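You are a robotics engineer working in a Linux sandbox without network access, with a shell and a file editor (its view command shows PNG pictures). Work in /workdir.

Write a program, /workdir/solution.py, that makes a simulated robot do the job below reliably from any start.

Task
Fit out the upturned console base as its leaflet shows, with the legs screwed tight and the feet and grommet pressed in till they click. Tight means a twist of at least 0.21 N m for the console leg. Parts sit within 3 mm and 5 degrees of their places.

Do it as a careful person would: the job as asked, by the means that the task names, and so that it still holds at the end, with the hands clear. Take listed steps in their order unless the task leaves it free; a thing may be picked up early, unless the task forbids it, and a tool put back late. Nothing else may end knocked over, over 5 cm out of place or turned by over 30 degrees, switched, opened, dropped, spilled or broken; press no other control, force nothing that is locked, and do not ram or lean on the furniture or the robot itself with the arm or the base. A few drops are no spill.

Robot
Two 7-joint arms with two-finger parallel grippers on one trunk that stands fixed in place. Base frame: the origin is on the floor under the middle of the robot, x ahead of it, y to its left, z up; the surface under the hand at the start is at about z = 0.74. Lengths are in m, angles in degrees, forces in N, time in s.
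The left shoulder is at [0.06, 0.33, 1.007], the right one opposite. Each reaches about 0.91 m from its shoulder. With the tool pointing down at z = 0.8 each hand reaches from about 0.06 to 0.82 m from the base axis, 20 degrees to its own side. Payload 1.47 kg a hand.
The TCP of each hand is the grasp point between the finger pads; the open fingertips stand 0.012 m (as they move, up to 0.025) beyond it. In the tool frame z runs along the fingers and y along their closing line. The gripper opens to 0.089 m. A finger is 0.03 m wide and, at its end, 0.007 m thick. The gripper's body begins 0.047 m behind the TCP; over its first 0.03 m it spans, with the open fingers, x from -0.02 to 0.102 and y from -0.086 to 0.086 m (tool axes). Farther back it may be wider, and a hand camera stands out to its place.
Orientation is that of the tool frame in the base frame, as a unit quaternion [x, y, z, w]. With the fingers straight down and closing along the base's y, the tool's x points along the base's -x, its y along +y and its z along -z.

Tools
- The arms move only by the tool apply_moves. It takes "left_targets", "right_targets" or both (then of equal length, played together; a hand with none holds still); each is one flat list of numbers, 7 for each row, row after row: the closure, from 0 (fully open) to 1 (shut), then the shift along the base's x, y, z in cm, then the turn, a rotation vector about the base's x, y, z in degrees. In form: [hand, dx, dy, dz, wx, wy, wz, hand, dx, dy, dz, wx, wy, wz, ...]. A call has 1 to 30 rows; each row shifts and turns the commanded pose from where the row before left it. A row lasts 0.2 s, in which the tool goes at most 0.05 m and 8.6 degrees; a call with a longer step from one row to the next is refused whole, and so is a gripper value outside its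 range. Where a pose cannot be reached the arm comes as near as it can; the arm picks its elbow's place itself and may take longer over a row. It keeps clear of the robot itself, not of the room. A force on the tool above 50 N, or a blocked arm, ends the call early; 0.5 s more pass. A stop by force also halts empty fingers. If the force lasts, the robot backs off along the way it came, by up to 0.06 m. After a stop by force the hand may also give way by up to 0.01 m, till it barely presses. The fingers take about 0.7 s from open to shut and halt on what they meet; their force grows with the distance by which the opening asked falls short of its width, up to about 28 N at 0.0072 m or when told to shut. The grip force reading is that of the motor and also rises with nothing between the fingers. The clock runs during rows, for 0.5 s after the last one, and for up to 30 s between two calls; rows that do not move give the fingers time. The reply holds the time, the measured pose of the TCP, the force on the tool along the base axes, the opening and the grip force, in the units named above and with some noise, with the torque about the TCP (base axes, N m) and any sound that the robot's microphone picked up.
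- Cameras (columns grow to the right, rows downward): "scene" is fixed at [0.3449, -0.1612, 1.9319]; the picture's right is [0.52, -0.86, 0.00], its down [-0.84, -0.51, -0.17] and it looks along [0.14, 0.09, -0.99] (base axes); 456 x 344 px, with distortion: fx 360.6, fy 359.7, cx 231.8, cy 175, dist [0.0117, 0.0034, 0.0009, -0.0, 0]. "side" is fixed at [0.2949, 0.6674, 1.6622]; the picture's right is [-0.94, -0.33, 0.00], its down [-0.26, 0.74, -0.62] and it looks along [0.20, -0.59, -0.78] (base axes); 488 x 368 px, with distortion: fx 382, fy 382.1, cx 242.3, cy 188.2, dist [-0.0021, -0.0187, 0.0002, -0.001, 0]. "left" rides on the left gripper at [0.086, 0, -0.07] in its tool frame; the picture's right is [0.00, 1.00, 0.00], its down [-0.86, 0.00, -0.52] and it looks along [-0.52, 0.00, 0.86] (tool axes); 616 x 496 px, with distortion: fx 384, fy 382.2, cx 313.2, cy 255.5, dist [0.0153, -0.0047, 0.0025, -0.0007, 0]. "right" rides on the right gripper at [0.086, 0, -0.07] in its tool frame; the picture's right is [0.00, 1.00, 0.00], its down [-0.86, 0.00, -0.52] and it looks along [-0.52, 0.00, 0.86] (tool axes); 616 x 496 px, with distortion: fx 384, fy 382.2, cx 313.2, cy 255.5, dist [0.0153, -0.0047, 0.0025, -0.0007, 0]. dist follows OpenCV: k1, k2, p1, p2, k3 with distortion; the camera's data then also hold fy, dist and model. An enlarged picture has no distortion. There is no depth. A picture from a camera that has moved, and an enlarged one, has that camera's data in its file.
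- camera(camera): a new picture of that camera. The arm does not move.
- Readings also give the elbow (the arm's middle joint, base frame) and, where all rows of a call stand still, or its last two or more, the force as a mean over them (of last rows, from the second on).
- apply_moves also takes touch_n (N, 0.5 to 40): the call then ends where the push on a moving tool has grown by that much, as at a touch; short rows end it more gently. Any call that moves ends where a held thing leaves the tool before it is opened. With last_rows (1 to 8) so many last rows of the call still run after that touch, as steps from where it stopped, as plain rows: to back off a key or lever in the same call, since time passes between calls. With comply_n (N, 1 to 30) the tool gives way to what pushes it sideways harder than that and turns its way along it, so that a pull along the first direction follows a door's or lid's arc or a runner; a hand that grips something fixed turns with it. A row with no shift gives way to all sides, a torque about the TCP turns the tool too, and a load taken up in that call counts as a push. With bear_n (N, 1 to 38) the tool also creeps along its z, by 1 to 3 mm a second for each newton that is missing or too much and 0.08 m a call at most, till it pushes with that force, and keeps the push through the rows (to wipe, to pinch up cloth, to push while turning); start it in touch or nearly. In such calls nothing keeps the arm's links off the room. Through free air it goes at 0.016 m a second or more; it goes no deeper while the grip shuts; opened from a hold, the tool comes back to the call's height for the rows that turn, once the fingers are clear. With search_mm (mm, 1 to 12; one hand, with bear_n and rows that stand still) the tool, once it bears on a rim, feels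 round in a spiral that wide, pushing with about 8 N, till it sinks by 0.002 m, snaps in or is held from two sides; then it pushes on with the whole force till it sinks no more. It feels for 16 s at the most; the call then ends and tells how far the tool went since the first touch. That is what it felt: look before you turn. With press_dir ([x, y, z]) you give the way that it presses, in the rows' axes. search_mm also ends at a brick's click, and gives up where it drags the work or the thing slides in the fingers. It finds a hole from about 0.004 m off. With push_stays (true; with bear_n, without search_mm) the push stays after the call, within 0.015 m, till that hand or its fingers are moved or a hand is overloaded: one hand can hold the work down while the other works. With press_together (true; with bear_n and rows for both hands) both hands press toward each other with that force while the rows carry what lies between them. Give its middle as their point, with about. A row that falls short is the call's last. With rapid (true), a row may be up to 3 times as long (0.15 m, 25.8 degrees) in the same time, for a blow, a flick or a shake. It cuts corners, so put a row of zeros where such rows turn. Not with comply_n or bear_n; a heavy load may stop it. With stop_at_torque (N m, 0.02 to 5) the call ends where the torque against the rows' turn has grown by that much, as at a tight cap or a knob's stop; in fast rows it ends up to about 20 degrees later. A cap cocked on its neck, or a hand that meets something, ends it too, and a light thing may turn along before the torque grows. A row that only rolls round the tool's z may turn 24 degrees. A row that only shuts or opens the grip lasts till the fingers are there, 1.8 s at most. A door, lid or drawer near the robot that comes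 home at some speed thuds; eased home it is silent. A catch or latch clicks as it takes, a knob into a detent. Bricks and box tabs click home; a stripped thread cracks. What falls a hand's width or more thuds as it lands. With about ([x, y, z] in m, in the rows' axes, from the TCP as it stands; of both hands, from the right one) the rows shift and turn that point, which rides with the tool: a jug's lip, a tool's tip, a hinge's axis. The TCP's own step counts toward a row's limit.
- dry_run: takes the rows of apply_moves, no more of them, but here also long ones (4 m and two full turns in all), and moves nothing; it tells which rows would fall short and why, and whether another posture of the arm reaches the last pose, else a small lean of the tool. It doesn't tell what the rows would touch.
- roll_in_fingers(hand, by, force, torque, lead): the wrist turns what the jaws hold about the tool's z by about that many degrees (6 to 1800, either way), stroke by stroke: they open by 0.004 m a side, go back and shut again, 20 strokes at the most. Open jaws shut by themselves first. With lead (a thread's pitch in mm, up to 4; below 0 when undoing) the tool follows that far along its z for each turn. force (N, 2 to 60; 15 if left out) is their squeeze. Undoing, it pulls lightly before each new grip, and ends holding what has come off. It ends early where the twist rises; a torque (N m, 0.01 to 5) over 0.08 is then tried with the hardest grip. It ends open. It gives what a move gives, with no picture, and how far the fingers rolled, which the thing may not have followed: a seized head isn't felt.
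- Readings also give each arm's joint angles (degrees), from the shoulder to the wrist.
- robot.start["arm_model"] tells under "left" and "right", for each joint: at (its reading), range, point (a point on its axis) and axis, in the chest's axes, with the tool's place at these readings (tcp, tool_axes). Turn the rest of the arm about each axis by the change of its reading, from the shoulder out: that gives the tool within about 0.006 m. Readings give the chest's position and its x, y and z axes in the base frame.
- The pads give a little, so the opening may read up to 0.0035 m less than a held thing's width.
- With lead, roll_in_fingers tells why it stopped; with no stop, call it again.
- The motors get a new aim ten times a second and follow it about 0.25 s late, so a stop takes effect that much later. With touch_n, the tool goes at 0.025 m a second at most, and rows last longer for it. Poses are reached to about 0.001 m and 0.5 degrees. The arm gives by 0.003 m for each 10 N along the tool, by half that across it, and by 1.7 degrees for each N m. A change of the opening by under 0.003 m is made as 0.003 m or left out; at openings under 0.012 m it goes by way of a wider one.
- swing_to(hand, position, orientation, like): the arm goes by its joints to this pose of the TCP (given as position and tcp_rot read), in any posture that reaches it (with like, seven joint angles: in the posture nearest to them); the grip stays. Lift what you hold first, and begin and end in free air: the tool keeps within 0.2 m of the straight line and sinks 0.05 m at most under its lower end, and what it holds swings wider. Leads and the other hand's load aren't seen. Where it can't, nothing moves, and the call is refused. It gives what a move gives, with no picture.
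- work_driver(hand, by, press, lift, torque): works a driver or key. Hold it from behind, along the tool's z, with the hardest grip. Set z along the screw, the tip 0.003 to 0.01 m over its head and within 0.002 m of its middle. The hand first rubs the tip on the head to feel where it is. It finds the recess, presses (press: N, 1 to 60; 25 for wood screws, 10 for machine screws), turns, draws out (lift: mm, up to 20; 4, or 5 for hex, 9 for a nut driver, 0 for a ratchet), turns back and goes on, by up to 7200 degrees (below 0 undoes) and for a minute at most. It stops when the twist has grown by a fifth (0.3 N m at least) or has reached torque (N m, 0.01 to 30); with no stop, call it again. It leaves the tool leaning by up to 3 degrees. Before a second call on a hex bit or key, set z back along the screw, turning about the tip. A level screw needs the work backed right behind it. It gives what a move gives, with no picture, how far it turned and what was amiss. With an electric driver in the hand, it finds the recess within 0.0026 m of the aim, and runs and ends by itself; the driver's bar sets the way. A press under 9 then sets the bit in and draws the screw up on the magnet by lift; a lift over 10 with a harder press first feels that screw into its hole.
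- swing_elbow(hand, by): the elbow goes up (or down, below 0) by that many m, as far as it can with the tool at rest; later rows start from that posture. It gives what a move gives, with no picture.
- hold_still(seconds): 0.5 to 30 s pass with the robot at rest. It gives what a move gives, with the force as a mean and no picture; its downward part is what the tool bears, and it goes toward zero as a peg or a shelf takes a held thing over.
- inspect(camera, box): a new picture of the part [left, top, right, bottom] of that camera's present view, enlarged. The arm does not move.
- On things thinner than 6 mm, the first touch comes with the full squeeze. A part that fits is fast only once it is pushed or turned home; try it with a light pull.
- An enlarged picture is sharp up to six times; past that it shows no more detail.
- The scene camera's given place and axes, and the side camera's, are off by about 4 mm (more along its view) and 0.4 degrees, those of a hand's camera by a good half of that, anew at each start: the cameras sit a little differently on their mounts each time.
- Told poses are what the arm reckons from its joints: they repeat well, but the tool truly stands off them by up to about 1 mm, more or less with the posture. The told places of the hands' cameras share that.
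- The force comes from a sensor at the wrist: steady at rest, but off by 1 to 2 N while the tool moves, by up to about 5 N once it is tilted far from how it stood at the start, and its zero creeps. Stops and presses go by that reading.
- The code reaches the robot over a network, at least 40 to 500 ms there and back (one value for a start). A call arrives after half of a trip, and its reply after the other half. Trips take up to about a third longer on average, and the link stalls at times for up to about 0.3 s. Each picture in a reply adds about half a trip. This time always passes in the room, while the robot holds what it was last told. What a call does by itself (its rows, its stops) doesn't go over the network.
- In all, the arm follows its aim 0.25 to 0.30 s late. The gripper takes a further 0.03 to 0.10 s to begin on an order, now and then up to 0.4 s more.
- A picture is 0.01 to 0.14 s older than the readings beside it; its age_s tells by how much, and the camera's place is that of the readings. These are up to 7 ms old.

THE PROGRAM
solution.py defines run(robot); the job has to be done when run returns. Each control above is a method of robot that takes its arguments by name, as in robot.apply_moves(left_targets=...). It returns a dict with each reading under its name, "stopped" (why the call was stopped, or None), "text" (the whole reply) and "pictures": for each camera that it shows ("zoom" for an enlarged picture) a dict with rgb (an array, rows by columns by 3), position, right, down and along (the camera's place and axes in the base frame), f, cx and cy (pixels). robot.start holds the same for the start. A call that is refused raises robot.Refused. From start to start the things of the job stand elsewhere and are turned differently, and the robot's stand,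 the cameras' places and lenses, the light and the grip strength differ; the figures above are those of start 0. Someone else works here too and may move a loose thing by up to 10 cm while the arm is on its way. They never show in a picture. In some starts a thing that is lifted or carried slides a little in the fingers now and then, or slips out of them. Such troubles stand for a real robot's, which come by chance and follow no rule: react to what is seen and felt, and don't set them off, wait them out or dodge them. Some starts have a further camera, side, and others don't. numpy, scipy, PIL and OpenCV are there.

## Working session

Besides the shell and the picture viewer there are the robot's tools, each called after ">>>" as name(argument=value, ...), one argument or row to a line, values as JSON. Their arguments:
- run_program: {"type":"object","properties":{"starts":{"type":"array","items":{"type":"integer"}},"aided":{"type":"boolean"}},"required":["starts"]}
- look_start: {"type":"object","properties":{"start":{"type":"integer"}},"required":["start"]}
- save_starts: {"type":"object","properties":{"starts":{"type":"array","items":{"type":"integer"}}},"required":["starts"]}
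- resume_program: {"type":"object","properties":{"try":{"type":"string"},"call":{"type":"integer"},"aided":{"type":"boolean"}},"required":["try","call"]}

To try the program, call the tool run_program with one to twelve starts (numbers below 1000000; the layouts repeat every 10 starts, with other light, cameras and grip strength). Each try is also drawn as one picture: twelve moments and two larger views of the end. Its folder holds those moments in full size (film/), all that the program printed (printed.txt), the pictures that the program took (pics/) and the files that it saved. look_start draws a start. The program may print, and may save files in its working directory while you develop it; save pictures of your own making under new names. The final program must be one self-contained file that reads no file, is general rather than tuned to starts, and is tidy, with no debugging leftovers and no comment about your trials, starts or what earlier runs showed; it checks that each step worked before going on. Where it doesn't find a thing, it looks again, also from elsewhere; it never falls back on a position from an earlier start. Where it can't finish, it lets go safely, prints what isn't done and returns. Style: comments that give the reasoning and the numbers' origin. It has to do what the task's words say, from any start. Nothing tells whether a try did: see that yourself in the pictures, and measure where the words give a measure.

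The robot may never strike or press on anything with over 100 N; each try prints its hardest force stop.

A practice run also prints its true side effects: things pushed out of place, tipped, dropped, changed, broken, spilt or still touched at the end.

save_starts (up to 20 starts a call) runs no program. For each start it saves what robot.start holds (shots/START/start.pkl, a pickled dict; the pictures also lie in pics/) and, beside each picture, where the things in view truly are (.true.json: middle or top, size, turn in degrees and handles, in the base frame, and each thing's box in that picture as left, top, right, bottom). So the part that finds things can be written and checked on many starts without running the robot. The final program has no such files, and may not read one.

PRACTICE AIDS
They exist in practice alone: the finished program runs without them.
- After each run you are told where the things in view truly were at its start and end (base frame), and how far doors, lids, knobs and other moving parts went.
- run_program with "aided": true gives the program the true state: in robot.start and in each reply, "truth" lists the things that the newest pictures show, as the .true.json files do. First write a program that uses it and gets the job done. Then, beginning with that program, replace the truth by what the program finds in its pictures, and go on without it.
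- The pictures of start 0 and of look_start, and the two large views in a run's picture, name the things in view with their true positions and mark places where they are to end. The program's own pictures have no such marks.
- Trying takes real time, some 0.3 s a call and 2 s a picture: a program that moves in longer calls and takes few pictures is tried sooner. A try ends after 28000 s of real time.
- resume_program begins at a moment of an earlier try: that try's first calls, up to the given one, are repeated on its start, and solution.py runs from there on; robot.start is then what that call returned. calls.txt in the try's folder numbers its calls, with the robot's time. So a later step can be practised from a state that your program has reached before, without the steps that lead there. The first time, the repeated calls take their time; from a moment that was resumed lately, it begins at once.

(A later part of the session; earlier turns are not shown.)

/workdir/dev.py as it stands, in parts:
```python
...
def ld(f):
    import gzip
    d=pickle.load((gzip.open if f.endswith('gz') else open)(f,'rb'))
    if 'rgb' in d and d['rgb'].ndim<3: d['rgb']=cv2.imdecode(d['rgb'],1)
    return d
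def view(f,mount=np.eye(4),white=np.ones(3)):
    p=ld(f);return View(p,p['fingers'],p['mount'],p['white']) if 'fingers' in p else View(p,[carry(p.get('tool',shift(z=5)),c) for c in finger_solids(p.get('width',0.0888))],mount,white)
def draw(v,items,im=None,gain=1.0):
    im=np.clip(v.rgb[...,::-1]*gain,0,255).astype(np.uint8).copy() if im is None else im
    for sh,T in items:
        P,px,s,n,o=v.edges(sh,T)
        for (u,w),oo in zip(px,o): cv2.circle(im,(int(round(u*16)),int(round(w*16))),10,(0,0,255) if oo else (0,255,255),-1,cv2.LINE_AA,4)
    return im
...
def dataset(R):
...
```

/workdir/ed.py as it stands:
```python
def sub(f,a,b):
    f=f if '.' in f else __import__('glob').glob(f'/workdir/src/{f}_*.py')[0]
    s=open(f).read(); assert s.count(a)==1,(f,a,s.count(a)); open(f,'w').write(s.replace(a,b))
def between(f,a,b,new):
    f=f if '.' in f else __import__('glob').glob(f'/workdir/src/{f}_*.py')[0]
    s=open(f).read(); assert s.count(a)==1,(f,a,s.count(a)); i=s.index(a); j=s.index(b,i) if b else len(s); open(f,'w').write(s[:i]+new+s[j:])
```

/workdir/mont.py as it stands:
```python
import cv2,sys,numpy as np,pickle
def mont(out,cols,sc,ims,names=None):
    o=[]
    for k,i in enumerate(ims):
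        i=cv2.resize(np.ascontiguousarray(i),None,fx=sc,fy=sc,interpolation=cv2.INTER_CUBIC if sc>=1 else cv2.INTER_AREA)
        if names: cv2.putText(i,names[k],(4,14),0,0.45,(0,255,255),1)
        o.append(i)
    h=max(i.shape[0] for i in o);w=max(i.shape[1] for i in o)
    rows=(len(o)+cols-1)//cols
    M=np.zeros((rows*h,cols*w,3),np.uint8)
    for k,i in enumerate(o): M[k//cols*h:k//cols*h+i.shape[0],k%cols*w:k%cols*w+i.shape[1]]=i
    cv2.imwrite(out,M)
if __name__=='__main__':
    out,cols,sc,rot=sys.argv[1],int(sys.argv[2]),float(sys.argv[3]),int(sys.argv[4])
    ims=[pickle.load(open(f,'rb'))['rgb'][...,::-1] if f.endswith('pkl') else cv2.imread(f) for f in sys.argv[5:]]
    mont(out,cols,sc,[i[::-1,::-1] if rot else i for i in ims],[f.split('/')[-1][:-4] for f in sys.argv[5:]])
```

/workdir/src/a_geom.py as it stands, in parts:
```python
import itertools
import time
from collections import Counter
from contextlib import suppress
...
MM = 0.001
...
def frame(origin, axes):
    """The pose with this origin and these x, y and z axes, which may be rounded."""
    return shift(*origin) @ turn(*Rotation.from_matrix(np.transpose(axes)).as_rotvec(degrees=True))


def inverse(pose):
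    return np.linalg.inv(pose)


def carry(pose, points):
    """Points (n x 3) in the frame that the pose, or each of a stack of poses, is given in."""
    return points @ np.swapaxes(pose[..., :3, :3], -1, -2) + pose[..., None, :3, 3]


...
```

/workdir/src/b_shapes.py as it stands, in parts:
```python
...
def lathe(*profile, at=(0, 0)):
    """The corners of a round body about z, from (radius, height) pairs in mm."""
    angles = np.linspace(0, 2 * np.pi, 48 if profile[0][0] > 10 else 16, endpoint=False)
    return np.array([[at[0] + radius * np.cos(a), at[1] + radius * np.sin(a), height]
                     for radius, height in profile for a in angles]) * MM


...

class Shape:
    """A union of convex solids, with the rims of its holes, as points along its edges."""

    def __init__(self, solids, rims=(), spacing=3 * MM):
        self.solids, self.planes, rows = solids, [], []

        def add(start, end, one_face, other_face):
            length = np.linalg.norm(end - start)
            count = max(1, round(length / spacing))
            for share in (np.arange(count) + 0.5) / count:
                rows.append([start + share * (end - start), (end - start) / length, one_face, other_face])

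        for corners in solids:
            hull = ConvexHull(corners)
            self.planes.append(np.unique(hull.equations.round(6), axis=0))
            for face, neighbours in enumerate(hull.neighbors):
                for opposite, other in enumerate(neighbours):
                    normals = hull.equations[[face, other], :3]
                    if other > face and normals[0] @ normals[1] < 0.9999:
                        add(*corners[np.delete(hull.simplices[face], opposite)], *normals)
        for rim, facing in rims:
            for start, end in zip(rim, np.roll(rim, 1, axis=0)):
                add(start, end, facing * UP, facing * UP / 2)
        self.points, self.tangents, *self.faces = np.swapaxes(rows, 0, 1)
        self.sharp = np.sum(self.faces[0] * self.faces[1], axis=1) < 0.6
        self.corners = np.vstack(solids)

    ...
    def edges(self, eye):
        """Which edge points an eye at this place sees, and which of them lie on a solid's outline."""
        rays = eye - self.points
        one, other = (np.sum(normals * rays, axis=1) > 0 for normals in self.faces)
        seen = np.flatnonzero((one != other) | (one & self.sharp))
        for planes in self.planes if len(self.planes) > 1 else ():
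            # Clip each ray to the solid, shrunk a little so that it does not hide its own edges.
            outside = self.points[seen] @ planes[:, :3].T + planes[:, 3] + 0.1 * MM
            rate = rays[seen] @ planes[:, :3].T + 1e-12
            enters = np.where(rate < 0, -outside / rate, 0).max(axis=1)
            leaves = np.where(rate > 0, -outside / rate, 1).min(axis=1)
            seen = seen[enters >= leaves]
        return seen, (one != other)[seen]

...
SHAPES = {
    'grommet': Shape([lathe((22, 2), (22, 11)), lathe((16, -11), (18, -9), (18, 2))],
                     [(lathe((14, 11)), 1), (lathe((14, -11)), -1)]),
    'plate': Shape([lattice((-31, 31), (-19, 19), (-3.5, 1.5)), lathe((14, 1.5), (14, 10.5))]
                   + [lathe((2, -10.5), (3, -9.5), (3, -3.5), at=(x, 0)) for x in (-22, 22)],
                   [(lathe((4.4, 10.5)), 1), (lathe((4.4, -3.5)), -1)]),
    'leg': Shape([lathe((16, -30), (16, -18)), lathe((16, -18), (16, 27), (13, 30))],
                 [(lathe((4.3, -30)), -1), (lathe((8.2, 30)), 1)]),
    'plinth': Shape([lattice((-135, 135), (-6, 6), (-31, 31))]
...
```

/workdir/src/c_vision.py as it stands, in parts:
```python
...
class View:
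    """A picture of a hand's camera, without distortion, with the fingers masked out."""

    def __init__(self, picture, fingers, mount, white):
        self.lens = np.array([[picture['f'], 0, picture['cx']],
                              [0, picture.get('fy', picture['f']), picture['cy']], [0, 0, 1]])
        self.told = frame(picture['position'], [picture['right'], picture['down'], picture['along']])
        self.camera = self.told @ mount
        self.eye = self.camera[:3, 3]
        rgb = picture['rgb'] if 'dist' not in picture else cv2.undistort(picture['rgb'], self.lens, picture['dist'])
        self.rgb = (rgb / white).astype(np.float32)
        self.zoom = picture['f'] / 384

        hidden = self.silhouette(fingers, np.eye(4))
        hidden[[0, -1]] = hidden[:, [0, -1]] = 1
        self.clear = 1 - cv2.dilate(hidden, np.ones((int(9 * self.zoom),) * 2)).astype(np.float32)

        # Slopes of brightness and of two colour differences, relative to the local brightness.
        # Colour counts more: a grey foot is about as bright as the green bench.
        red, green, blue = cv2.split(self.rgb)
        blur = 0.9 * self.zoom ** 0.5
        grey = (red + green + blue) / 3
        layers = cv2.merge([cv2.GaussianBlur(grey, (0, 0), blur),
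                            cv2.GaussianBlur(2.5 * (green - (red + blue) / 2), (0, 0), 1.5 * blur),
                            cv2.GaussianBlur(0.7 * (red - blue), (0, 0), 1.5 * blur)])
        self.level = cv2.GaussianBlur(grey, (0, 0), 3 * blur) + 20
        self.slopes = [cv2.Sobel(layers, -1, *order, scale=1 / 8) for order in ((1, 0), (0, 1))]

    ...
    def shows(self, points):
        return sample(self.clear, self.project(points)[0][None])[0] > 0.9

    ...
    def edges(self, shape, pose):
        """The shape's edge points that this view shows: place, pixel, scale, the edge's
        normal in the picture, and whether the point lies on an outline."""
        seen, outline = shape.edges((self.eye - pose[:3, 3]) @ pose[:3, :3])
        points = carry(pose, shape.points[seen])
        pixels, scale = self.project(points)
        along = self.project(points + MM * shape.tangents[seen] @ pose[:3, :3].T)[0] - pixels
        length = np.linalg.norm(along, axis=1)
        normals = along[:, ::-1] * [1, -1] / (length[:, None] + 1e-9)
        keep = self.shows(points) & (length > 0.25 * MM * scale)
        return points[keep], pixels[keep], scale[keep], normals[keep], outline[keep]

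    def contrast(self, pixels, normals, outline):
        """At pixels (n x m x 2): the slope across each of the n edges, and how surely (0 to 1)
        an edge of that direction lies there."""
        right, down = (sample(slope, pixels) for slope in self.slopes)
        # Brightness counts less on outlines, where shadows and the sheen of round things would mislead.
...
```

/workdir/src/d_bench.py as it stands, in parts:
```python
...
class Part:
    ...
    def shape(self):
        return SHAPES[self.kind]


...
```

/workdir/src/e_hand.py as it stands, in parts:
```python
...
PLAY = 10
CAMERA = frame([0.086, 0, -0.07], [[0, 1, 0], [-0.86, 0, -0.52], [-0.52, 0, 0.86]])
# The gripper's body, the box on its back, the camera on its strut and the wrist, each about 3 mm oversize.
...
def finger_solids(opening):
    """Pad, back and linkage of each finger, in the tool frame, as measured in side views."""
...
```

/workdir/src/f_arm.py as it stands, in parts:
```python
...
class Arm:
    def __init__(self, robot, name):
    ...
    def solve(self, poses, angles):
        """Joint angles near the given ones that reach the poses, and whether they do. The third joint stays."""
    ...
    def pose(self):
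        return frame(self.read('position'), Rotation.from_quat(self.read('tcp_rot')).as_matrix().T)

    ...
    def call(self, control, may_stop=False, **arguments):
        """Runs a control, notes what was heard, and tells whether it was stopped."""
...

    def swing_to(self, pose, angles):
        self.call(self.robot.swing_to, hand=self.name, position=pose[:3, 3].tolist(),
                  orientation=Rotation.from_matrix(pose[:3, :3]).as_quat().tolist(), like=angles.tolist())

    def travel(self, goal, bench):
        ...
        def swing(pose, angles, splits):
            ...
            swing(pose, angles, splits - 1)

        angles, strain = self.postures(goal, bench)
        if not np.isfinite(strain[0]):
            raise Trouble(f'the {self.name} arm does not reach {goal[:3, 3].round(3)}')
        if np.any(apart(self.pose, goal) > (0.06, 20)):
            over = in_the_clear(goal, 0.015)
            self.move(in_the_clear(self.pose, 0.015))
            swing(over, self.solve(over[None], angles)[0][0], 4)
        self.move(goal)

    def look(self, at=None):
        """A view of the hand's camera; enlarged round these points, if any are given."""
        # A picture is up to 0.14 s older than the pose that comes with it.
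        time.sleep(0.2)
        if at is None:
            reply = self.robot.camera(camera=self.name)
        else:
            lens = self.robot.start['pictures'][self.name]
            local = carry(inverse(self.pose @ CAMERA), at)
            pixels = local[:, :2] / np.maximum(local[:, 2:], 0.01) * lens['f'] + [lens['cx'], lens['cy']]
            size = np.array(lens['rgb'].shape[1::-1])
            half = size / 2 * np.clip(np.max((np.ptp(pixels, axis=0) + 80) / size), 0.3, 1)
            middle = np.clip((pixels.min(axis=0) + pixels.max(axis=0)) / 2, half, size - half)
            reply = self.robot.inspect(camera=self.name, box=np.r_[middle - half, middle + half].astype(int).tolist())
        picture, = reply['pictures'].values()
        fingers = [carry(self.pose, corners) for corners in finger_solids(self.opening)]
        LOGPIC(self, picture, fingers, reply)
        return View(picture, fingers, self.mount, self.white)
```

>>> run_program(
  starts=[30],
  aided=true,
)

```text
start 30: the program crashed; ended at 586 s after 414 calls; force stops 0; side effects: none; picture: runs/013_start30/film.png
truly, at the start (base frame, m): leg plate middle [0.319, 0.116, 0.751], turned -22.0 degrees; leg plate middle [0.434, -0.078, 0.751], turned -14.0 degrees; leg plate middle [0.742, 0.159, 0.751], turned 166.0 degrees; leg plate middle [0.51, -0.35, 0.755], turned -90.0 degrees; plinth board middle [0.62, 0.416, 0.775], turned 180.0 degrees; plinth board middle [0.62, -0.456, 0.775], turned 0.0 degrees; console leg middle [0.429, -0.002, 0.756], turned -127.0 degrees; glide foot middle [0.764, 0.285, 0.751], turned -63.0 degrees; console leg middle [0.38, -0.454, 0.756], turned 41.0 degrees; glide foot middle [0.414, -0.197, 0.751], turned -173.0 degrees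; console leg middle [0.721, 0.056, 0.756], turned -125.0 degrees; glide foot middle [0.325, 0.042, 0.751], turned 126.0 degrees; console leg middle [0.811, -0.274, 0.756], turned -156.0 degrees; glide foot middle [0.324, -0.21, 0.751], turned -179.0 degrees; cable grommet middle [0.743, -0.361, 0.751], turned -119.0 degrees; console base middle [0.585, -0.02, 0.773], turned -90.0 degrees
truly, at the end (base frame, m): leg plate middle [0.54, -0.115, 0.773], turned -90.0 degrees; leg plate middle [0.54, 0.075, 0.773], turned -89.0 degrees; leg plate middle [0.63, 0.076, 0.773], turned 89.0 degrees; leg plate middle [0.63, -0.114, 0.773], turned -90.0 degrees; plinth board middle [0.62, 0.416, 0.775], turned 180.0 degrees; plinth board middle [0.62, -0.456, 0.775], turned 0.0 degrees; console leg middle [0.413, -0.052, 0.77], turned 30.0 degrees; glide foot middle [0.764, 0.285, 0.751], turned -63.0 degrees; console leg middle [0.38, -0.454, 0.756], turned 41.0 degrees; glide foot middle [0.414, -0.197, 0.751], turned -173.0 degrees; console leg middle [0.721, 0.056, 0.756], turned -125.0 degrees; glide foot middle [0.325, 0.042, 0.751], turned 126.0 degrees; console leg middle [0.63, -0.115, 0.815], turned 48.0 degrees; glide foot middle [0.324, -0.21, 0.751], turned -179.0 degrees; cable grommet middle [0.585, -0.02, 0.768], turned -84.0 degrees; console base middle [0.585, -0.02, 0.773], turned -90.0 degrees
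far right leg: the leg is no longer where it was
far right leg: the leg is not tight yet
far right leg: the leg is no longer where it was
Traceback (most recent call last):
  File "solution.py", line 1389, in work
    if self.fill(todo[0]):
       ~~~~~~~~~^^^^^^^^^
  File "solution.py", line 1330, in fill
    arm, width, route = self.pick_up(seat)
                        ~~~~~~~~~~~~^^^^^^
  File "solution.py", line 1209, in pick_up
    self.study(arm, part, self.tried[-1])
    ~~~~~~~~~~^^^^^^^^^^^^^^^^^^^^^^^^^^^
  File "solution.py", line 1137, in study
    raise Trouble(f'the {part.kind} is no longer where it was')
<run_path>.Trouble: the leg is no longer where it was

During handling of the above exception, another exception occurred:

Traceback (most recent call last):
  File "solution.py", line 1402, in run
    left = Job(robot).work()
  File "solution.py", line 1394, in work
    LOGTROUBLE(self, setback)
    ~~~~~~~~~~^^^^^^^^^^^^^^^
  File "solution.py", line 1449, in LOGTROUBLE
    if _S['troubles'] >= MAXTROUBLE: raise SystemError('too many troubles')
                                     ^^^^^^^^^^^^^^^^^^^^^^^^^^^^^^^^^^^^^^
SystemError: too many troubles
```

```bash
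cd /workdir; grep -v found runs/013_start30/log.txt | tr -s ' ' | cut -c1-190
```

```text
15s c9 p1 base [587. -16.3 768.3] h-0.0 t0.1 0.77 0.8
43s c29 p6 calibrated left [583.9 -19.9 769.8] h-0.0 t0.0 mount [ 2. 1.8 -0.5] h0.1 t0.3 4 0.13 True
74s c51 p11 calibrated right [586.2 -18.9 770.2] h0.1 t0.0 mount [0.1 0.9 0.4] h0.0 t0.1 5 0.13 True
108s c91 p23 choose grommet right [ 745.4 -360. 751.9] h-49.2 t0.0 into_seat cost -0.0 w44/64 bite2.5 pitch0 lean0 slope0 h-4 1
118s c95 p24 study [ 744.3 -361. 751.4] h-49.5 t0.3 support 0.96 belief 0.84 err [1.3 0. 0.4] dt 0
119s c97 p25 study [ 744.3 -361.1 751.7] h-50.2 t0.4 support 0.94 belief 0.84 err [ 1.3 -0.1 0.7] dt 0
119s c97 p25 choose grommet right [ 744.3 -361.1 751.7] h-91.6 t0.0 into_seat cost 0.1 w44/64 bite2.5 pitch0 lean0 slope0 h-2 1
124s c100 p25 grip 41.6 [-0. -0.2 -0. ][ 0.1 0.1 -0.1] [ 0.3 -0.4 0.3]
125s c102 p26 hold [-0.4 -0. 0.2][ 0. -0. -0.] support 0.86 err [0. 0.1 0.4] dt 0
130s c106 p27 hold [-0.1 0. 0.4][-0. 0. -0.1] support 0.87 err [0.5 0.3 0.5] dt 0
134s c108 p27 insert [ 0.1 -0.1 11. ][-0.4 0.2 -0.3] [ 0.1 -0.5 0.5] 
136s c109 p27 insert [0.3 0.4 1.2][-0.3 0.2 -0.3] [-2.4 -2. 5.8] 
136s c109 p27 insert [0.3 0.4 1.2][-0.3 0.2 -0.3] [-2.4 -2. 5.8] 
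139s c110 p27 press 14 -1.2 [-6.3 -3.8 13.9] heard: snap
142s c113 p28 seat [ 0.4 -0.3 0.1][-0. 0. 0.] support 0.90 err [1.2 0.6 0.3] dt 0
142s c113 p28 DONE grommet
142s c113 p28 choose far right plate right [ 511.5 -348.8 754.6] h89.9 t0.0 into_seat cost -0.7 w28/48 bite3 pitch0 lean0 slope0 h-0 1
147s c118 p29 study [ 510.3 -349.7 754.6] h90.0 t0.8 support 0.86 belief 0.90 err [ 0.3 0.3 -0.4] dt 1
148s c120 p30 study [ 510.5 -349.5 755.1] h90.0 t1.0 support 0.86 belief 0.89 err [0.5 0.5 0.1] dt 1
148s c120 p30 choose far right plate right [ 510.5 -349.5 755.1] h90.0 t0.0 into_seat cost -0.6 w28/48 bite3 pitch0 lean0 slope0 h-0 1
153s c123 p30 grip 28.2 [ 0.2 -0.7 0.3][ 0.3 0.3 -0. ] [ 0.5 -1.6 2. ]
154s c125 p31 hold [-0.8 -0. 0.1][ 0. 0. -0.2] support 0.84 err [-0.9 -0.3 -0.6] dt -1
158s c129 p32 hold [-0.2 -0. 0.2][0. 0. 0.1] support 0.84 err [-0.6 -0.2 -0.8] dt -1
162s c131 p32 insert [-0.3 -0.3 23. ][-0.1 -0. 0. ] [ 0.5 -0.5 0.4] 
165s c132 p32 insert [-0.2 -0.8 23.3][ 0.3 -0.1 0. ] [ 0. -1. 5.4] 
172s c133 p32 insert [-0.2 2.4 -1. ][-0.5 -0. -0.1] [ 0.3 -0.8 0.9] 
172s c133 p32 insert [-0.2 2.4 -1. ][-0.5 -0. -0.1] [ 0.3 -0.8 0.9] 
172s c133 p32 insert [-0.2 2.4 -1. ][-0.5 -0. -0.1] [ 0.3 -0.8 0.9] 
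172s c133 p32 insert [-0.2 2.4 -1. ][-0.5 -0. -0.1] [ 0.3 -0.8 0.9] 
174s c136 p33 seat [ 0.2 1.8 -0.7][-0.2 -0.1 -0.1] support 0.81 err [0.5 0.4 0. ] dt 0
174s c136 p33 DONE far right plate
174s c136 p33 choose near right plate right [318. 116. 750.2] h158.4 t0.0 into_seat cost -0.2 w28/48 bite3 pitch0 lean0 slope0 h53 1
179s c140 p34 study [319.5 116.5 749.9] h158.2 t1.4 support 0.85 belief 0.90 err [ 0.5 0.5 -1.1] dt 1
180s c142 p35 study [319.5 116.5 749.8] h158.2 t1.5 support 0.84 belief 0.90 err [ 0.5 0.5 -1.2] dt 2
180s c142 p35 choose near right plate right [319.5 116.5 749.8] h158.2 t0.0 into_seat cost -0.1 w28/48 bite3 pitch0 lean0 slope0 h53 1
186s c145 p35 grip 26.9 [ 0.4 -0.4 -0.4][ 0. -0. 0.4] [ 0.2 -0.7 0.2]
187s c147 p36 hold [-0.7 0. -0.2][-0. 0. -0.] support 0.87 err [-0.1 -0.2 -0.9] dt 0
192s c151 p37 hold [-0.3 -0. 0.1][ 0. -0. -0.5] support 0.83 err [-0.8 -0. -0.4] dt 0
195s c153 p37 insert [ 0.5 -0.3 23.3][ 0. 0.3 -0.1] [ 0.1 -0.4 0.6] 
199s c154 p37 insert [ 0.8 -1.3 23.3][-0.2 0.1 -0.1] [-0.4 -0.4 4.9] 
206s c155 p37 insert [-0.6 2.8 5.8][-0.9 0.2 -0.2] [ 0.5 -0.6 0.4] 
208s c156 p37 insert [-0.5 1.9 6.1][-0.9 0. 3.8] [-1. -1.7 5.4] 
211s c157 p37 insert [-0.2 2.2 3.4][-0.9 0.1 -4.4] [ 0.6 -0.5 0.3] 
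213s c158 p37 insert [-0.4 2.2 0.5][-0.7 0.4 -1.5] [-1.8 -0.8 4.4] 
216s c161 p38 seat [-0.1 1. -1. ][-0.3 -0. 1. ] support 0.81 err [ 0.4 1. -0.3] dt 0
216s c161 p38 DONE near right plate
216s c161 p38 choose far left plate left [740.3 160. 752.9] h165.5 t0.0 into_seat cost 0.2 w28/48 bite3 pitch0 lean0 slope0 h-14 3
225s c167 p39 study [740.2 159.5 749.1] h165.7 t0.7 support 0.83 belief 0.90 err [-1.8 0.5 -1.9] dt 1
226s c169 p40 study [740.3 159.6 749.5] h165.7 t0.7 support 0.81 belief 0.88 err [-1.7 0.6 -1.5] dt 1
226s c169 p40 choose far left plate left [740.3 159.6 749.5] h165.7 t0.0 into_seat cost 0.3 w28/48 bite3 pitch0 lean0 slope0 h-14 1
231s c172 p40 grip 28.2 [ 0.2 -0.1 0.5][ 0. 0.3 -0.1] [ 0.4 -0.2 1. ]
233s c174 p41 hold [-0.6 0. -0.1][0. 0. 0.5] support 0.84 err [-2.6 1. -1.7] dt 0
237s c178 p42 hold [1.1 0. 0.5][0. 0. 1.3] support 0.72 err [ 0. 1.5 -1.6] dt 0
242s c180 p42 insert [ 0.7 -0.5 4.8][-0.1 0.1 0. ] [0.2 0. 0.8] 
244s c181 p42 insert [ 0.7 -0.5 4.8][-0.2 0.2 0. ] [-1.7 1.1 4.3] 
244s c181 p42 insert [ 0.7 -0.5 4.8][-0.2 0.2 0. ] [-1.7 1.1 4.3] 
247s c182 p42 insert [ 0.2 -0.5 4.6][-0.3 0.6 3.5] [-0.7 -0.1 4.9] 
250s c183 p42 insert [ 0.3 -0.8 -0.2][ 0.1 0.4 -3.2] [-0.6 -0.4 4.5] 
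250s c183 p42 insert [ 0.3 -0.8 -0.2][ 0.1 0.4 -3.2] [-0.6 -0.4 4.5] 
252s c186 p43 seat [ 0.9 0.4 -0.7][ 0.1 0.3 -0.8] support 0.75 err [-1.4 1. -0.4] dt 0
252s c186 p43 DONE far left plate
252s c186 p43 choose near left plate left [436.7 -77.3 753.5] h166.0 t0.0 into_seat cost 0.3 w28/48 bite3 pitch0 lean0 slope0 h-29 2
257s c190 p44 study [432. -77.7 748.8] h165.9 t0.4 support 0.83 belief 0.89 err [-2. 0.3 -2.2] dt 0
258s c192 p45 study [432. -77.7 749. ] h165.9 t0.4 support 0.82 belief 0.89 err [-2. 0.3 -2. ] dt 0
258s c192 p45 choose near left plate left [432. -77.7 749.5] h165.9 t0.0 into_seat cost 0.3 w28/48 bite3 pitch0 lean0 slope0 h-29 1
263s c195 p45 grip 26.9 [-0.4 0.3 -1. ][-0.1 -0.2 -0.1] [ 0.4 -0.8 2.4]
264s c197 p46 hold [-0.6 0. -0. ][-0. 0. 0.9] support 0.80 err [-1.8 0.9 -1. ] dt 0
269s c201 p47 hold [0.7 0. 0.1][-0. -0. 1.5] support 0.61 err [-0.2 0.1 -0.4] dt 0
273s c203 p47 insert [ 0.2 -0.2 22.4][-0.1 0.2 -0. ] [0.8 0. 0.8] 
276s c204 p47 insert [ 0.3 -0.2 22.3][-0.2 0.1 -0. ] [-0.4 2.4 5.9] 
279s c205 p47 insert [-0.1 -0.6 5.4][-0.2 1.2 -0.9] [0.8 0.3 1.6] 
281s c206 p47 insert [ 0.3 -1.1 6.1][-0.7 0.9 2.9] [0. 1.6 3.8] 
284s c207 p47 insert [-0. -0.4 2.6][-0.4 1. -4.5] [0.4 0. 0.3] 
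286s c208 p47 insert [-0.2 -0.4 -1. ][-0.2 1. -1.6] [-1.2 1.4 4. ] 
289s c211 p48 seat [-0.1 0.4 -1. ][0.1 0.1 1.2] support 0.75 err [-1.5 1. -0.6] dt 0
289s c211 p48 DONE near left plate
289s c211 p48 choose far right leg right [ 811.9 -273. 756.7] h-64.9 t90.0 onto_bench cost 8.2 w32/52 bite7 pitch60 lean30 slope0 h-155 6
300s c217 p49 study [ 811.1 -273.6 756.7] h-66.1 t91.1 support 0.77 belief 0.73 err [0.1 0.4 0.7] dt 1
301s c219 p50 study [ 810.9 -273.6 756.8] h-66.1 t91.0 support 0.77 belief 0.71 err [-0.1 0.4 0.8] dt 1
301s c219 p50 choose far right leg right [ 810.9 -273.6 756.8] h-66.1 t90.0 onto_bench cost 8.3 w32/52 bite7 pitch60 lean30 slope0 h-156 1
306s c222 p50 grip 32.0 [-0.5 0.7 0.5][-0. -0.2 0.3] [ 0.1 -1.1 -0.5]
308s c224 p51 hold [-0.2 0. -0.3][ 0. -0. 1.7] support 0.78 err [0.5 0.2 0.7] dt 0
308s c224 p51 SLID [ 2.8 0. 11.4][ 0.1 14.6 0.8] support 0.86 err [ 4.4 1.7 -7.5] dt -14
314s c230 p52 hold [-0.1 -0. 0.3][-0. -0. -0.2] support 0.91 err [-0.9 -5.2 -5.7] dt -14
318s c232 p52 set down [-0.1 -0.2 -2.5][ 0.1 -0.4 -0.1] False
321s c234 p52 choose far right leg right [ 400. -100. 770.] h-15.0 t0.0 into_seat cost -1.4 w32/52 bite13 pitch0 lean0 slope0 h30 1
328s c239 p53 study [399.1 -89.2 760.5] h-15.3 t2.0 support 0.52 belief 0.58 err [-3.9 -3.2 -9.5] dt 2
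328s c239 p53 TROUBLE the leg is no longer where it was < work fill pick_up study
368s c282 p65 choose far right leg right [405.5 -85. 771.6] h121.2 t0.0 into_seat cost -1.2 w32/52 bite13 pitch0 lean0 slope0 h61 2
377s c286 p66 study [404.2 -86. 769.6] h120.5 t0.2 support 0.81 belief 0.71 err [ 1.2 0. -0.4] dt 0
378s c288 p67 study [404.4 -85.7 771. ] h120.5 t0.3 support 0.81 belief 0.69 err [1.4 0.3 1. ] dt 0
378s c288 p67 choose far right leg right [404.4 -85.7 771. ] h-20.5 t0.0 into_seat cost -1.1 w32/52 bite13 pitch0 lean0 slope0 h54 1
383s c291 p67 grip 32.0 [ 0.1 0.5 -0.5][-0.1 -0.1 0.2] [ 0.2 -0.4 0.3]
384s c293 p68 hold [ 0.4 -0. -0.5][0. 0. 0.2] support 0.85 err [1.3 0.9 1. ] dt -1
389s c297 p69 hold [ 0. -0. -0.2][ 0. 0. -0.] support 0.75 err [ 1.1 -0.4 1.2] dt -1
392s c299 p69 insert [ 0.8 -0.4 6.4][-0.1 -0. 0.3] [ 0.1 -0.7 0.4] 
392s c299 p69 insert [ 0.8 -0.4 6.4][-0.1 -0. 0.3] [ 0.1 -0.7 0.4] 
392s c299 p69 insert [ 0.8 -0.4 6.4][-0.1 -0. 0.3] [ 0.1 -0.7 0.4] 
458s c302 p69 screw 1070.0 7 None 
459s c303 p69 TROUBLE the leg is not tight yet < work fill screw
543s c384 p93 choose far right leg left [430.3 -1.1 759.5] h-36.9 t90.0 onto_bench cost 8.3 w32/52 bite3 pitch60 lean33 slope-15 h-118 5
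553s c390 p94 study [427.3 -2.4 756. ] h-36.9 t91.1 support 0.85 belief 0.74 err [-1.7 -0.4 0. ] dt 1
555s c392 p95 study [426.7 -3. 756.7] h-37.0 t90.7 support 0.85 belief 0.73 err [-2.3 -1. 0.7] dt 1
555s c392 p95 choose far right leg left [426.7 -3. 756.7] h-37.0 t90.0 onto_bench cost 8.3 w32/42 bite7 pitch60 lean30 slope0 h-127 1
561s c396 p95 grip 32.0 [-0.7 0.2 0.1][ 0.3 -0.2 -0.4] [0.7 0.6 1. ]
562s c398 p96 hold [ 0.8 0. -0. ][ 0. -0. 1.6] support 0.62 err [-1.6 -2.4 0.8] dt 0
562s c398 p96 SLID [ 3.6 -0. 12.7][ 0.2 15.1 1.8] support 0.84 err [ 1.3 1.5 -8. ] dt -15
568s c403 p97 hold [-0.7 -0. 0.1][-0. -0. -0.5] support 0.77 err [-5.9 -3.5 -4.1] dt -15
568s c403 p97 SLID [-3.1 0. 1.3][ 0. -1.6 -2.2] support 0.90 err [-5.2 -3.4 -6.9] dt -13
572s c405 p97 set down [-0.6 0.8 -3.4][-0.3 0.3 0.1] False
574s c407 p97 choose far right leg right [400. -60. 770.] h-60.0 t0.0 into_seat cost -1.3 w32/52 bite13 pitch0 lean0 slope0 h45 2
586s c414 p98 study [398.1 -62.2 765.9] h-60.6 t1.4 support 0.32 belief 0.37 err [-14.9 -10.2 -4.1] dt 1
586s c414 p98 TROUBLE the leg is no longer where it was < work fill pick_up study
```

```bash
cd /workdir; cat > sh.py <<'E'
# show pictures of a run with the expected hold drawn
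from dev import *
R=sys.argv[1];ims=[];names=[]
for n in sys.argv[4:]:
    if '_' in n: R=n;continue
    f=f'runs/{R}/p{int(n):03d}.pkl';p=ld(f);v=view(f)
    ims.append(draw(v,[(SHAPES[p['kind']],p['tool']@inverse(p['hold']))] if p['kind'] else []));names.append(n)
mont('v/a.png',int(sys.argv[2]),float(sys.argv[3]),ims,names)
E
python sh.py 013_start30 3 0.9 51 96 52 32 47 69
```

```text
(no output)
```

View /workdir/v/a.png

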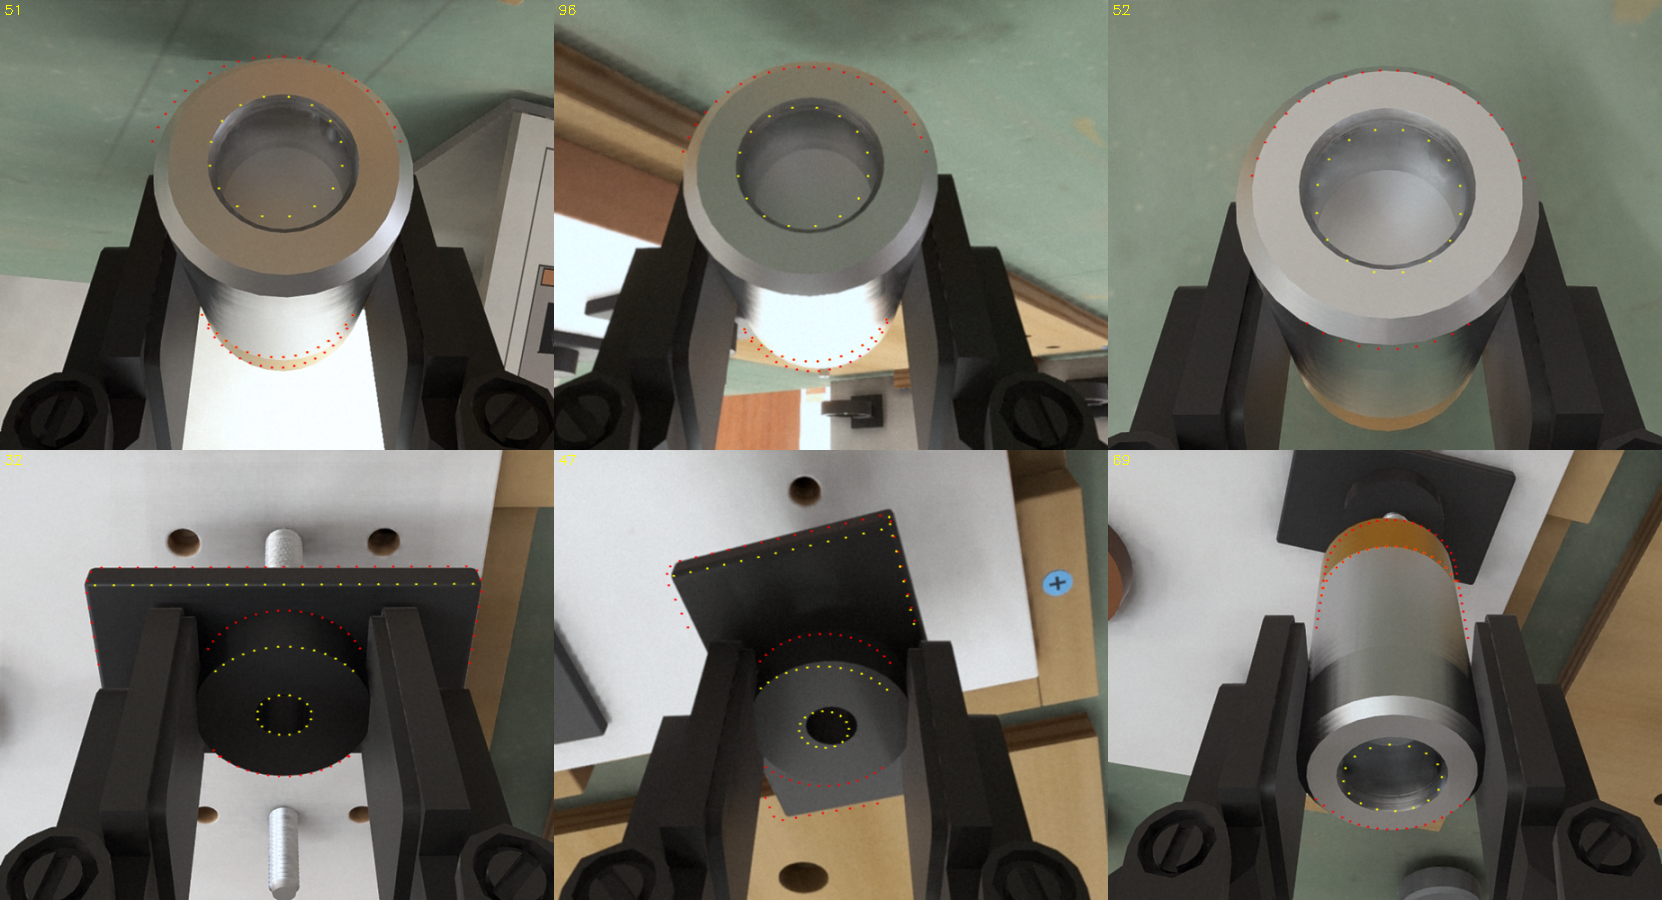

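```bash
cd /workdir; cat > t7.py <<'E'
from dev import *
for n in (2,3,4,26,27,32,37,42,46,47,51,52,69,96):
    p=ld(f'runs/013_start30/p{n:03d}.pkl');T=frame(p['position'],[p['right'],p['down'],p['along']])
    d=inverse(p['tool'])@T@inverse(CAMERA);print(n,p['hand'],d[:3,3]*1000,Rotation.from_matrix(d[:3,:3]).as_rotvec(degrees=True),p['age_s'],round(p['f']))
print({k:v for k,v in p.items() if k in('position','right','down','along','f','cx','cy','fy')})
for i in (0,1,2,3):
  s=ld(f'shots/{i}/start.pkl')
  for h in ('left','right'):
    p=s['pictures'][h];T=frame(p['position'],[p['right'],p['down'],p['along']]);W=frame(s[h+'_position'],Rotation.from_quat(s[h+'_tcp_rot']).as_matrix().T)
    d=inverse(W)@T;print(i,d[:3,3]*1000,d[:3,2]*100,p['f'],p['rgb'].shape)
E
python t7.py; sed -n '100,125p' runs/013_start30/mycalls.txt | tr -s ' '| cut -c1-200
```

```text
2 left [0.78 0.22 0.63] [ 0.07 -0.03  0.01] 0.038 384
3 left [-0.49  1.12  1.09] [0.17 0.07 0.07] 0.024 384
4 left [-0.74 -1.3   1.15] [-0.09  0.05 -0.01] 0.022 384
26 right [ 0.49 -0.95 -0.88] [0.03 0.15 0.02] 0.023 901
27 right [ 0.29 -0.44 -0.36] [0.02 0.07 0.04] 0.017 904
32 right [ 0.16 -0.72 -0.59] [-0.03  0.09  0.04] 0.045 837
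37 right [ 0.08 -0.87 -0.67] [-0.01  0.08 -0.04] 0.028 814
42 left [0.09 0.97 1.14] [0.15 0.07 0.04] 0.047 820
46 left [-0.97  0.76  0.87] [0.08 0.2  0.04] 0.023 760
47 left [-0.3   1.44  1.38] [-0.01 -0.08 -0.03] 0.048 765
51 right [-1.49  0.4  -0.94] [ 0.04 -0.12 -0.01] 0.038 752
52 right [-0.53 -0.23 -1.26] [ 0.02 -0.01  0.11] 0.038 877
69 right [ 0.96 -0.85 -0.87] [-0.05  0.09  0.04] 0.019 712
96 left [1.15 1.26 0.24] [ 0.14 -0.09  0.03] 0.023 752
{'position': array([ 0.36, -0.09,  0.82]), 'right': array([-0.8,  0.6, -0. ]), 'down': array([0.29, 0.38, 0.88]), 'along': array([ 0.53,  0.7 , -0.48]), 'f': 752.4, 'cx': 308.9, 'cy': 123.7}
0 [ 86.7   0.8 -69.2] [-51.73   0.09  85.58] 384.0 (496, 616, 3)
0 [ 84.9   0.3 -70.8] [-51.66   0.02  85.62] 384.0 (496, 616, 3)
1 [ 85.5    0.96 -69.3 ] [-51.89  -0.01  85.48] 384.0 (496, 616, 3)
1 [ 85.2   -0.57 -70.6 ] [-51.92  -0.04  85.47] 384.0 (496, 616, 3)
2 [ 84.7   0.4 -69.4] [-51.76  -0.19  85.56] 384.0 (496, 616, 3)
2 [ 85.8   -0.73 -70.8 ] [-51.71  -0.14  85.59] 384.0 (496, 616, 3)
3 [ 84.4   1.2 -68.9] [-51.73   0.06  85.58] 384.0 (496, 616, 3)
3 [ 85.5  -1.1 -70.9] [-51.74   0.08  85.58] 384.0 (496, 616, 3)
132 165.3 right {'right_targets': 15, 'bear_n': 5} [ 633.5 -114.1 824.8] h0.0 t179.6 w 28.2 F [ 0. -1. 5.4] [20. 36. 1. 90. -1. 54. 21.] 
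133 171.6 right {'right_targets': 5, 'bear_n': 8, 'search_mm': 3} [ 629.9 -114.1 800.5] h-0.1 t179.5 w 28.2 F [ 0.3 -0.8 0.9] [20. 37. 1. 93. -1. 49. 22.] ['the right tool went since the first touch: 
134 172.5 right {'right_targets': 1} [ 629.7 -114.2 800.3] h-0.1 t179.5 w 40.0 F [ 0.1 -0.6 0.2] [20. 37. 1. 93. -1. 49. 22.] 
135 173.9 right {'right_targets': 4} [ 629.3 -114.3 844.6] h-0.1 t179.5 w 40.0 F [ 0.3 -0.7 -0.3] [20. 33. 1. 91. -1. 55. 21.] 
137 175.3 right {'right_targets': 1} [ 629.4 -114.2 844.8] h-0.1 t179.5 w 48.0 F [ 0.2 -0.3 0.1] [20. 34. 1. 91. -1. 55. 21.] 
138 177.7 right swing [319.2 115.8 867.2] h53.2 t179.9 w 48.0 F [ 0.1 -0.4 0.1] [ 59. 15. 1. 115. -0. 50. 7.] 
139 179.2 right {'right_targets': 1} [316.4 115.9 868.8] h53.2 t180.0 w 48.0 F [ 0.1 -0.5 -0.1] [ 59. 15. 1. 115. -0. 50. 7.] 
141 180.5 right {'right_targets': 2} [318.5 115.7 822.3] h53.7 t180.0 w 48.0 F [ 0.3 -0.5 0.2] [ 58. 20. 2. 117. -1. 43. 7.] 
143 181.7 right {'right_targets': 1} [319.2 116.4 822.9] h53.3 t180.0 w 48.0 F [ 0.1 -0.5 0.2] [ 58. 20. 2. 117. -1. 43. 7.] 
144 184.3 right {'right_targets': 10, 'touch_n': 4} [319.5 117. 777.8] h53.3 t180.0 w 48.0 F [ 0. -0.5 0.6] [ 58. 25. 2. 118. -1. 37. 7.] 
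145 185.5 right {'right_targets': 1} [319.4 117. 778. ] h52.8 t180.0 w 26.9 F [ 0.2 -0.7 0.2] [ 58. 25. 2. 118. -1. 37. 8.] 
146 186.6 right {'right_targets': 3} [319.5 116.7 808. ] h52.8 t180.0 w 26.9 F [ 0.1 -0.5 -0.2] [ 58. 21. 2. 117. -1. 41. 8.] 
148 188.0 right {'right_targets': 2} [319.6 116.8 854.8] h52.8 t180.0 w 26.9 F [ 0.3 -0.3 -0.1] [ 58. 17. 2. 115. -1. 48. 8.] 
149 190.3 right swing [ 541.8 -112.3 855.8] h-15.1 t179.7 w 26.9 F [ 0.3 -0.4 -0.2] [ 25. 19. -0. 112. -0. 49. 40.] 
150 191.8 right {'right_targets': 1} [ 542.5 -116.6 840.6] h-15.1 t179.5 w 26.9 F [ 0.2 -0.4 0. ] [ 24. 20. -0. 114. 1. 47. 38.] 
152 192.9 right {'right_targets': 1} [ 543.1 -114.1 840.5] h-15.1 t179.6 w 26.9 F [ 0.2 -0.5 -0.3] [ 24. 20. -0. 113. -0. 47. 39.] 
153 195.3 right {'right_targets': 17, 'touch_n': 3} [ 543. -113.7 825. ] h-15.5 t179.7 w 26.9 F [ 0.1 -0.4 0.6] [ 25. 22. -0. 113. -0. 45. 40.] ["stopped in row 9 (right hand): the force on the tool c
154 198.9 right {'right_targets': 15, 'bear_n': 5} [ 543.8 -113.5 825. ] h-15.5 t179.7 w 26.9 F [-0.4 -0.4 4.9] [ 24. 22. -0. 113. -0. 45. 40.] 
155 205.7 right {'right_targets': 5, 'bear_n': 8, 'search_mm': 3} [ 539.4 -114.8 807.6] h-15.6 t179.1 w 25.9 F [ 0.5 -0.6 0.4] [ 25. 22. -0. 116. -1. 41. 40.] ['the right tool went since the first tou
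156 208.3 right {'right_targets': 10, 'bear_n': 5} [ 540.3 -114.7 807.9] h-11.6 t179.1 w 26.2 F [-1. -1.7 5.4] [ 24. 23. 0. 116. -1. 41. 36.] 
157 210.8 right {'right_targets': 10, 'bear_n': 5} [ 540. -114.6 805.2] h-19.8 t179.1 w 25.9 F [ 0.6 -0.5 0.3] [ 26. 23. -1. 116. -0. 41. 44.] 
158 213.4 right {'right_targets': 10, 'bear_n': 5} [ 540.1 -114.5 802.3] h-16.9 t179.1 w 26.2 F [-1.8 -0.8 4.4] [ 25. 23. -1. 115. -1. 41. 42.] 
159 214.8 right {'right_targets': 1} [ 540. -114.5 801.9] h-17.0 t179.2 w 38.7 F [ 0.1 -0.5 0. ] [ 25. 23. -1. 116. -0. 41. 42.] 
160 216.2 right {'right_targets': 4} [ 539. -114.8 844.4] h-15.4 t179.2 w 38.7 F [ 0.3 -0.5 -0.2] [ 25. 19. -0. 114. -1. 46. 40.] 
162 219.1 right swing [ 400.8 -330. 1050.2] h-0.2 t179.8 w 38.7 F [ 0.1 -0.5 0.1] [ 0. -27. 0. 129. -0. 78. 0.] 
163 220.7 right {'right_targets': 1} [ 399.4 -330. 1050.3] h0.3 t179.5 w 38.7 F [ 0.2 -0.4 0.1] [ 0. -27. -1. 129. 0. 78. -0.] 
```

```bash
cd /workdir; python - <<'E'
from ed import *
sub('b','''class Shape:''','''def faces_of(corners):
    """The planes (outward normal, offset) that bound a convex solid."""
    return np.unique(ConvexHull(corners).equations.round(6), axis=0)


def in_sight(points, eye, solids, swell):
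    """Which points the eye sees past these convex solids, given by their planes and swollen by this much."""
    seen = np.ones(len(points), bool)
    for planes in solids:
        outside = points[seen] @ planes[:, :3].T + planes[:, 3] - swell
        rate = (eye - points[seen]) @ planes[:, :3].T + 1e-12
        enters = np.where(rate < 0, -outside / rate, 0).max(axis=1)
        leaves = np.where(rate > 0, -outside / rate, 1).min(axis=1)
        seen[seen] = enters >= leaves
    return seen


class Shape:''')
sub('b',"self.solids, self.planes, rows = solids, [], []","self.solids, self.planes, rows = solids, list(map(faces_of, solids)), []")
sub('b',"            self.planes.append(np.unique(hull.equations.round(6), axis=0))\n","")
between('b',"        for planes in self.planes if len","        return seen, (one",'''        if len(self.planes) > 1:
            # Shrunk a little, the solids do not hide their own edges.
            seen = seen[in_sight(self.points[seen], eye, self.planes, -0.1 * MM)]
''')
sub('b',"axis=1) < 0.6","axis=1) < 0.75")
sub('b',"(16, 27), (13, 30))]","(16, 28), (14, 30))]")
sub('b',"(lathe((8.2, 30)), 1)","(lathe((9.1, 30)), 1)")
sub('c','''    def __init__(self, picture, fingers, mount, white):''','''    def __init__(self, picture, told, fingers, mount, white):''')
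sub('c','''        self.told = frame(picture['position'], [picture['right'], picture['down'], picture['along']])
        self.camera = self.told @ mount
''','''        self.told, self.camera, self.fingers = told, told @ mount, list(map(faces_of, fingers))
''')
sub('c','''        keep = self.shows(points) & (length > 0.25 * MM * scale)
''','''        keep = self.shows(points)
        # Where the fingers are in the picture, a point may still lie in front of them.
        masked = ~keep & np.all((pixels > 8) & (pixels < np.array(self.clear.shape[::-1]) - 8), axis=1)
        if masked.any():
            keep[masked] = in_sight(points[masked], self.eye, self.fingers, 1.5 * MM)
        keep &= length > 0.25 * MM * scale
''')
sub('e',"CAMERA = frame([0.086, 0, -0.07], [[0, 1, 0], [-0.86, 0, -0.52], [-0.52, 0, 0.86]])","CAMERA = frame([0.086, 0, -0.07], [[0, 1, 0], [-0.856, 0, -0.517], [-0.517, 0, 0.856]])")
sub('f','''        # A picture is up to 0.14 s older than the pose that comes with it.
        time.sleep(0.2)
''','''        self.rest()
''')
sub('f','''        return View(picture, fingers,''','''        # The picture's own place differs by a millimetre or so from what follows from the tool's told pose.
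        # Going by the tool keeps what is seen and where the hand is sent in one frame.
        return View(picture, self.pose @ CAMERA, fingers,''')
sub('f','''    def swing_to(self''','''    def rest(self):
        """Lets the arm come to rest: at the end of a fast move it is still a millimetre or two behind."""
        self.call(self.robot.hold_still, seconds=0.5)

    def swing_to(self''')
sub('f','''            swing(over, self.solve(over[None], angles)[0][0], 4)
''','''            swing(over, self.solve(over[None], angles)[0][0], 4)
            self.rest()
''')
sub('a',"import time\n","")
between('dev.py',"def view(","def draw",'''def view(f,mount=None,white=None):
    p=ld(f);mount=p.get('mount',np.eye(4)) if mount is None else mount;white=p.get('white',np.ones(3)) if white is None else white
    told=p['tool']@CAMERA if USETOOL else frame(p['position'],[p['right'],p['down'],p['along']])
    return View(p,told,[carry(p['tool'],c) for c in finger_solids(p.get('width',0.0888))],mount,white)
USETOOL=False
''')
E
cat > t7.py <<'E'
import dev
from dev import *
for R in sorted(glob.glob('runs/006*'))[:6]:
  for dev.USETOOL in (False,True):
    T,D=dataset(R);by=[t for t in T if t['name']=='console base'][0]['centre']
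    print(R[-7:],dev.USETOOL,*[f"{(D[h]['b'][:3,3]-by+[0,0,.003])*1000} m {D[h]['m'][:3,3]*1000} e {D[h]['e']:.2f}" for h in D])
  for h in D:
    print('    ',*[(ld(f'{R}/cal_{h}{k}.pkl')['position']-(ld(f'{R}/cal_{h}{k}.pkl')['tool']@CAMERA)[:3,3]).round(4)*1000 for k in range(5)])
E
python t7.py | tr -s ' '
```

```text
start20 False [ 1.74 0.88 -0.16] m [-1.32 2.19 -5.01] e 0.09 [-0.76 -0.78 0.04] m [-0.21 0.58 2.03] e 0.15
start20 True [ 0.84 1.09 -0.16] m [-1.41 1.92 -4.21] e 0.18 [ 0.38 -0.66 0.04] m [0.54 0.66 1.42] e 0.20
 [ 1.4 -0. -1. ] [ 0.8 0.2 -0.9] [ 0.9 -0.7 -0.6] [ 0.6 -0.2 -0.7] [ 0.6 -0.3 -0.7]
 [-0.3 -0.6 0.8] [-0.7 -0.9 1.1] [-0.5 -0.4 0.9] [-0.8 -0.5 0.6] [-1. -0.8 0.7]
start21 False [-0.35 -1.79 -0.46] m [ 0.47 -2.27 -2.6 ] e 0.12 [-0.43 0.67 -0.06] m [-0.76 -0.03 -1.2 ] e 0.11
start21 True [ 0.41 -0.63 -0.46] m [ 1.14 -3.14 -1.79] e 0.19 [-0.03 -0.07 -0.06] m [-0.65 0.59 -1.69] e 0.09
 [-0.5 -0.9 -0.8] [-0.4 -0.4 -0.8] [-0.2 -1.4 -0.7] [-1.1 -0.9 -1.2] [-0.9 -1.2 -0.8]
 [-0.3 0.7 0.9] [-0.4 0.3 1.1] [-0.4 1.3 0.6] [-0.9 1.1 0.5] [-0.7 0.8 1. ]
start22 False [1.25 0.38 0.24] m [-1.34 -0.23 1.63] e 0.13 [ 0.21 -0.68 0.04] m [ 2.43 -0.91 1.26] e 0.13
start22 True [0.4 0.11 0.24] m [-1.69 -0.48 2.29] e 0.09 [-0.22 0.22 0.04] m [ 1.79 -0.21 0.85] e 0.18
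 [ 1.2 0.5 -0.7] [ 0.8 0.9 -1.1] [ 0.6 0.5 -0.6] [ 0.6 1. -0.8] [ 0.4 0.8 -0.8]
 [ 0.5 -0.4 0.9] [ 0.1 -0.9 1.1] [-0. -0.3 0.7] [-0.3 -0.6 0.7] [-0.4 -0.7 0.9]
start23 False [ 0.17 0.26 -0.66] m [-0.21 2.87 -6.28] e 0.12 [-0.98 0.08 0.04] m [-1.11 1.87 2.85] e 0.14
start23 True [-0.37 0.97 -0.66] m [-0.44 2.67 -5.53] e 0.14 [-0.2 0.15 0.04] m [-0.81 1.93 2.22] e 0.17
 [ 1.2 -0.3 -0.6] [ 0.8 -0.1 -0.6] [ 0.9 -0.9 -0.8] [ 0.6 -0.4 -0.9] [ 0.3 -0.4 -0.6]
 [ 0.1 -0.4 1. ] [-0.9 -0.5 0.7] [-0.5 -0.2 0.9] [-0.8 -0.2 0.8] [-0.9 -0.3 0.7]
start25 False [-0.41 0.79 -0.16] m [ 1.78 0.48 -0.04] e 0.11 [ 0.6 -0.22 -0.16] m [0.06 1.1 4.49] e 0.11
start25 True [ 0.37 0.19 -0.16] m [ 1.65 -0.1 0.67] e 0.21 [-0.01 -0.29 -0.16] m [0.55 2.23 4.06] e 0.19
 [ 0. 1.1 -0.6] [-0.4 1.1 -0.7] [-0.4 0.5 -0.4] [-0.8 0.9 -0.7] [-0.8 0.8 -0.8]
 [1.2 0.2 0.7] [ 0.6 -0.3 0.5] [1. 0.6 0.9] [0.7 0.4 0.4] [ 0.2 -0. 0.9]
start27 False [0.64 1.45 0.84] m [1.94 1.04 1.37] e 0.14 [ 0.5 0.18 -0.16] m [-0.53 -0.2 -0.63] e 0.12
start27 True [1.04 0.65 0.84] m [2.26 1.26 2.29] e 0.13 [-0.06 -0.11 -0.16] m [-0.52 -0.2 -0.98] e 0.18
 [-0.5 1. -0.9] [-0.8 1.2 -0.6] [-1.1 0.3 -1. ] [-1.3 0.6 -0.6] [-1.2 0.5 -0.7]
 [1. 0.2 0.5] [0.7 0. 1. ] [0.8 0.5 0.4] [0.1 0.5 0.7] [0.4 0.4 0.7]
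```

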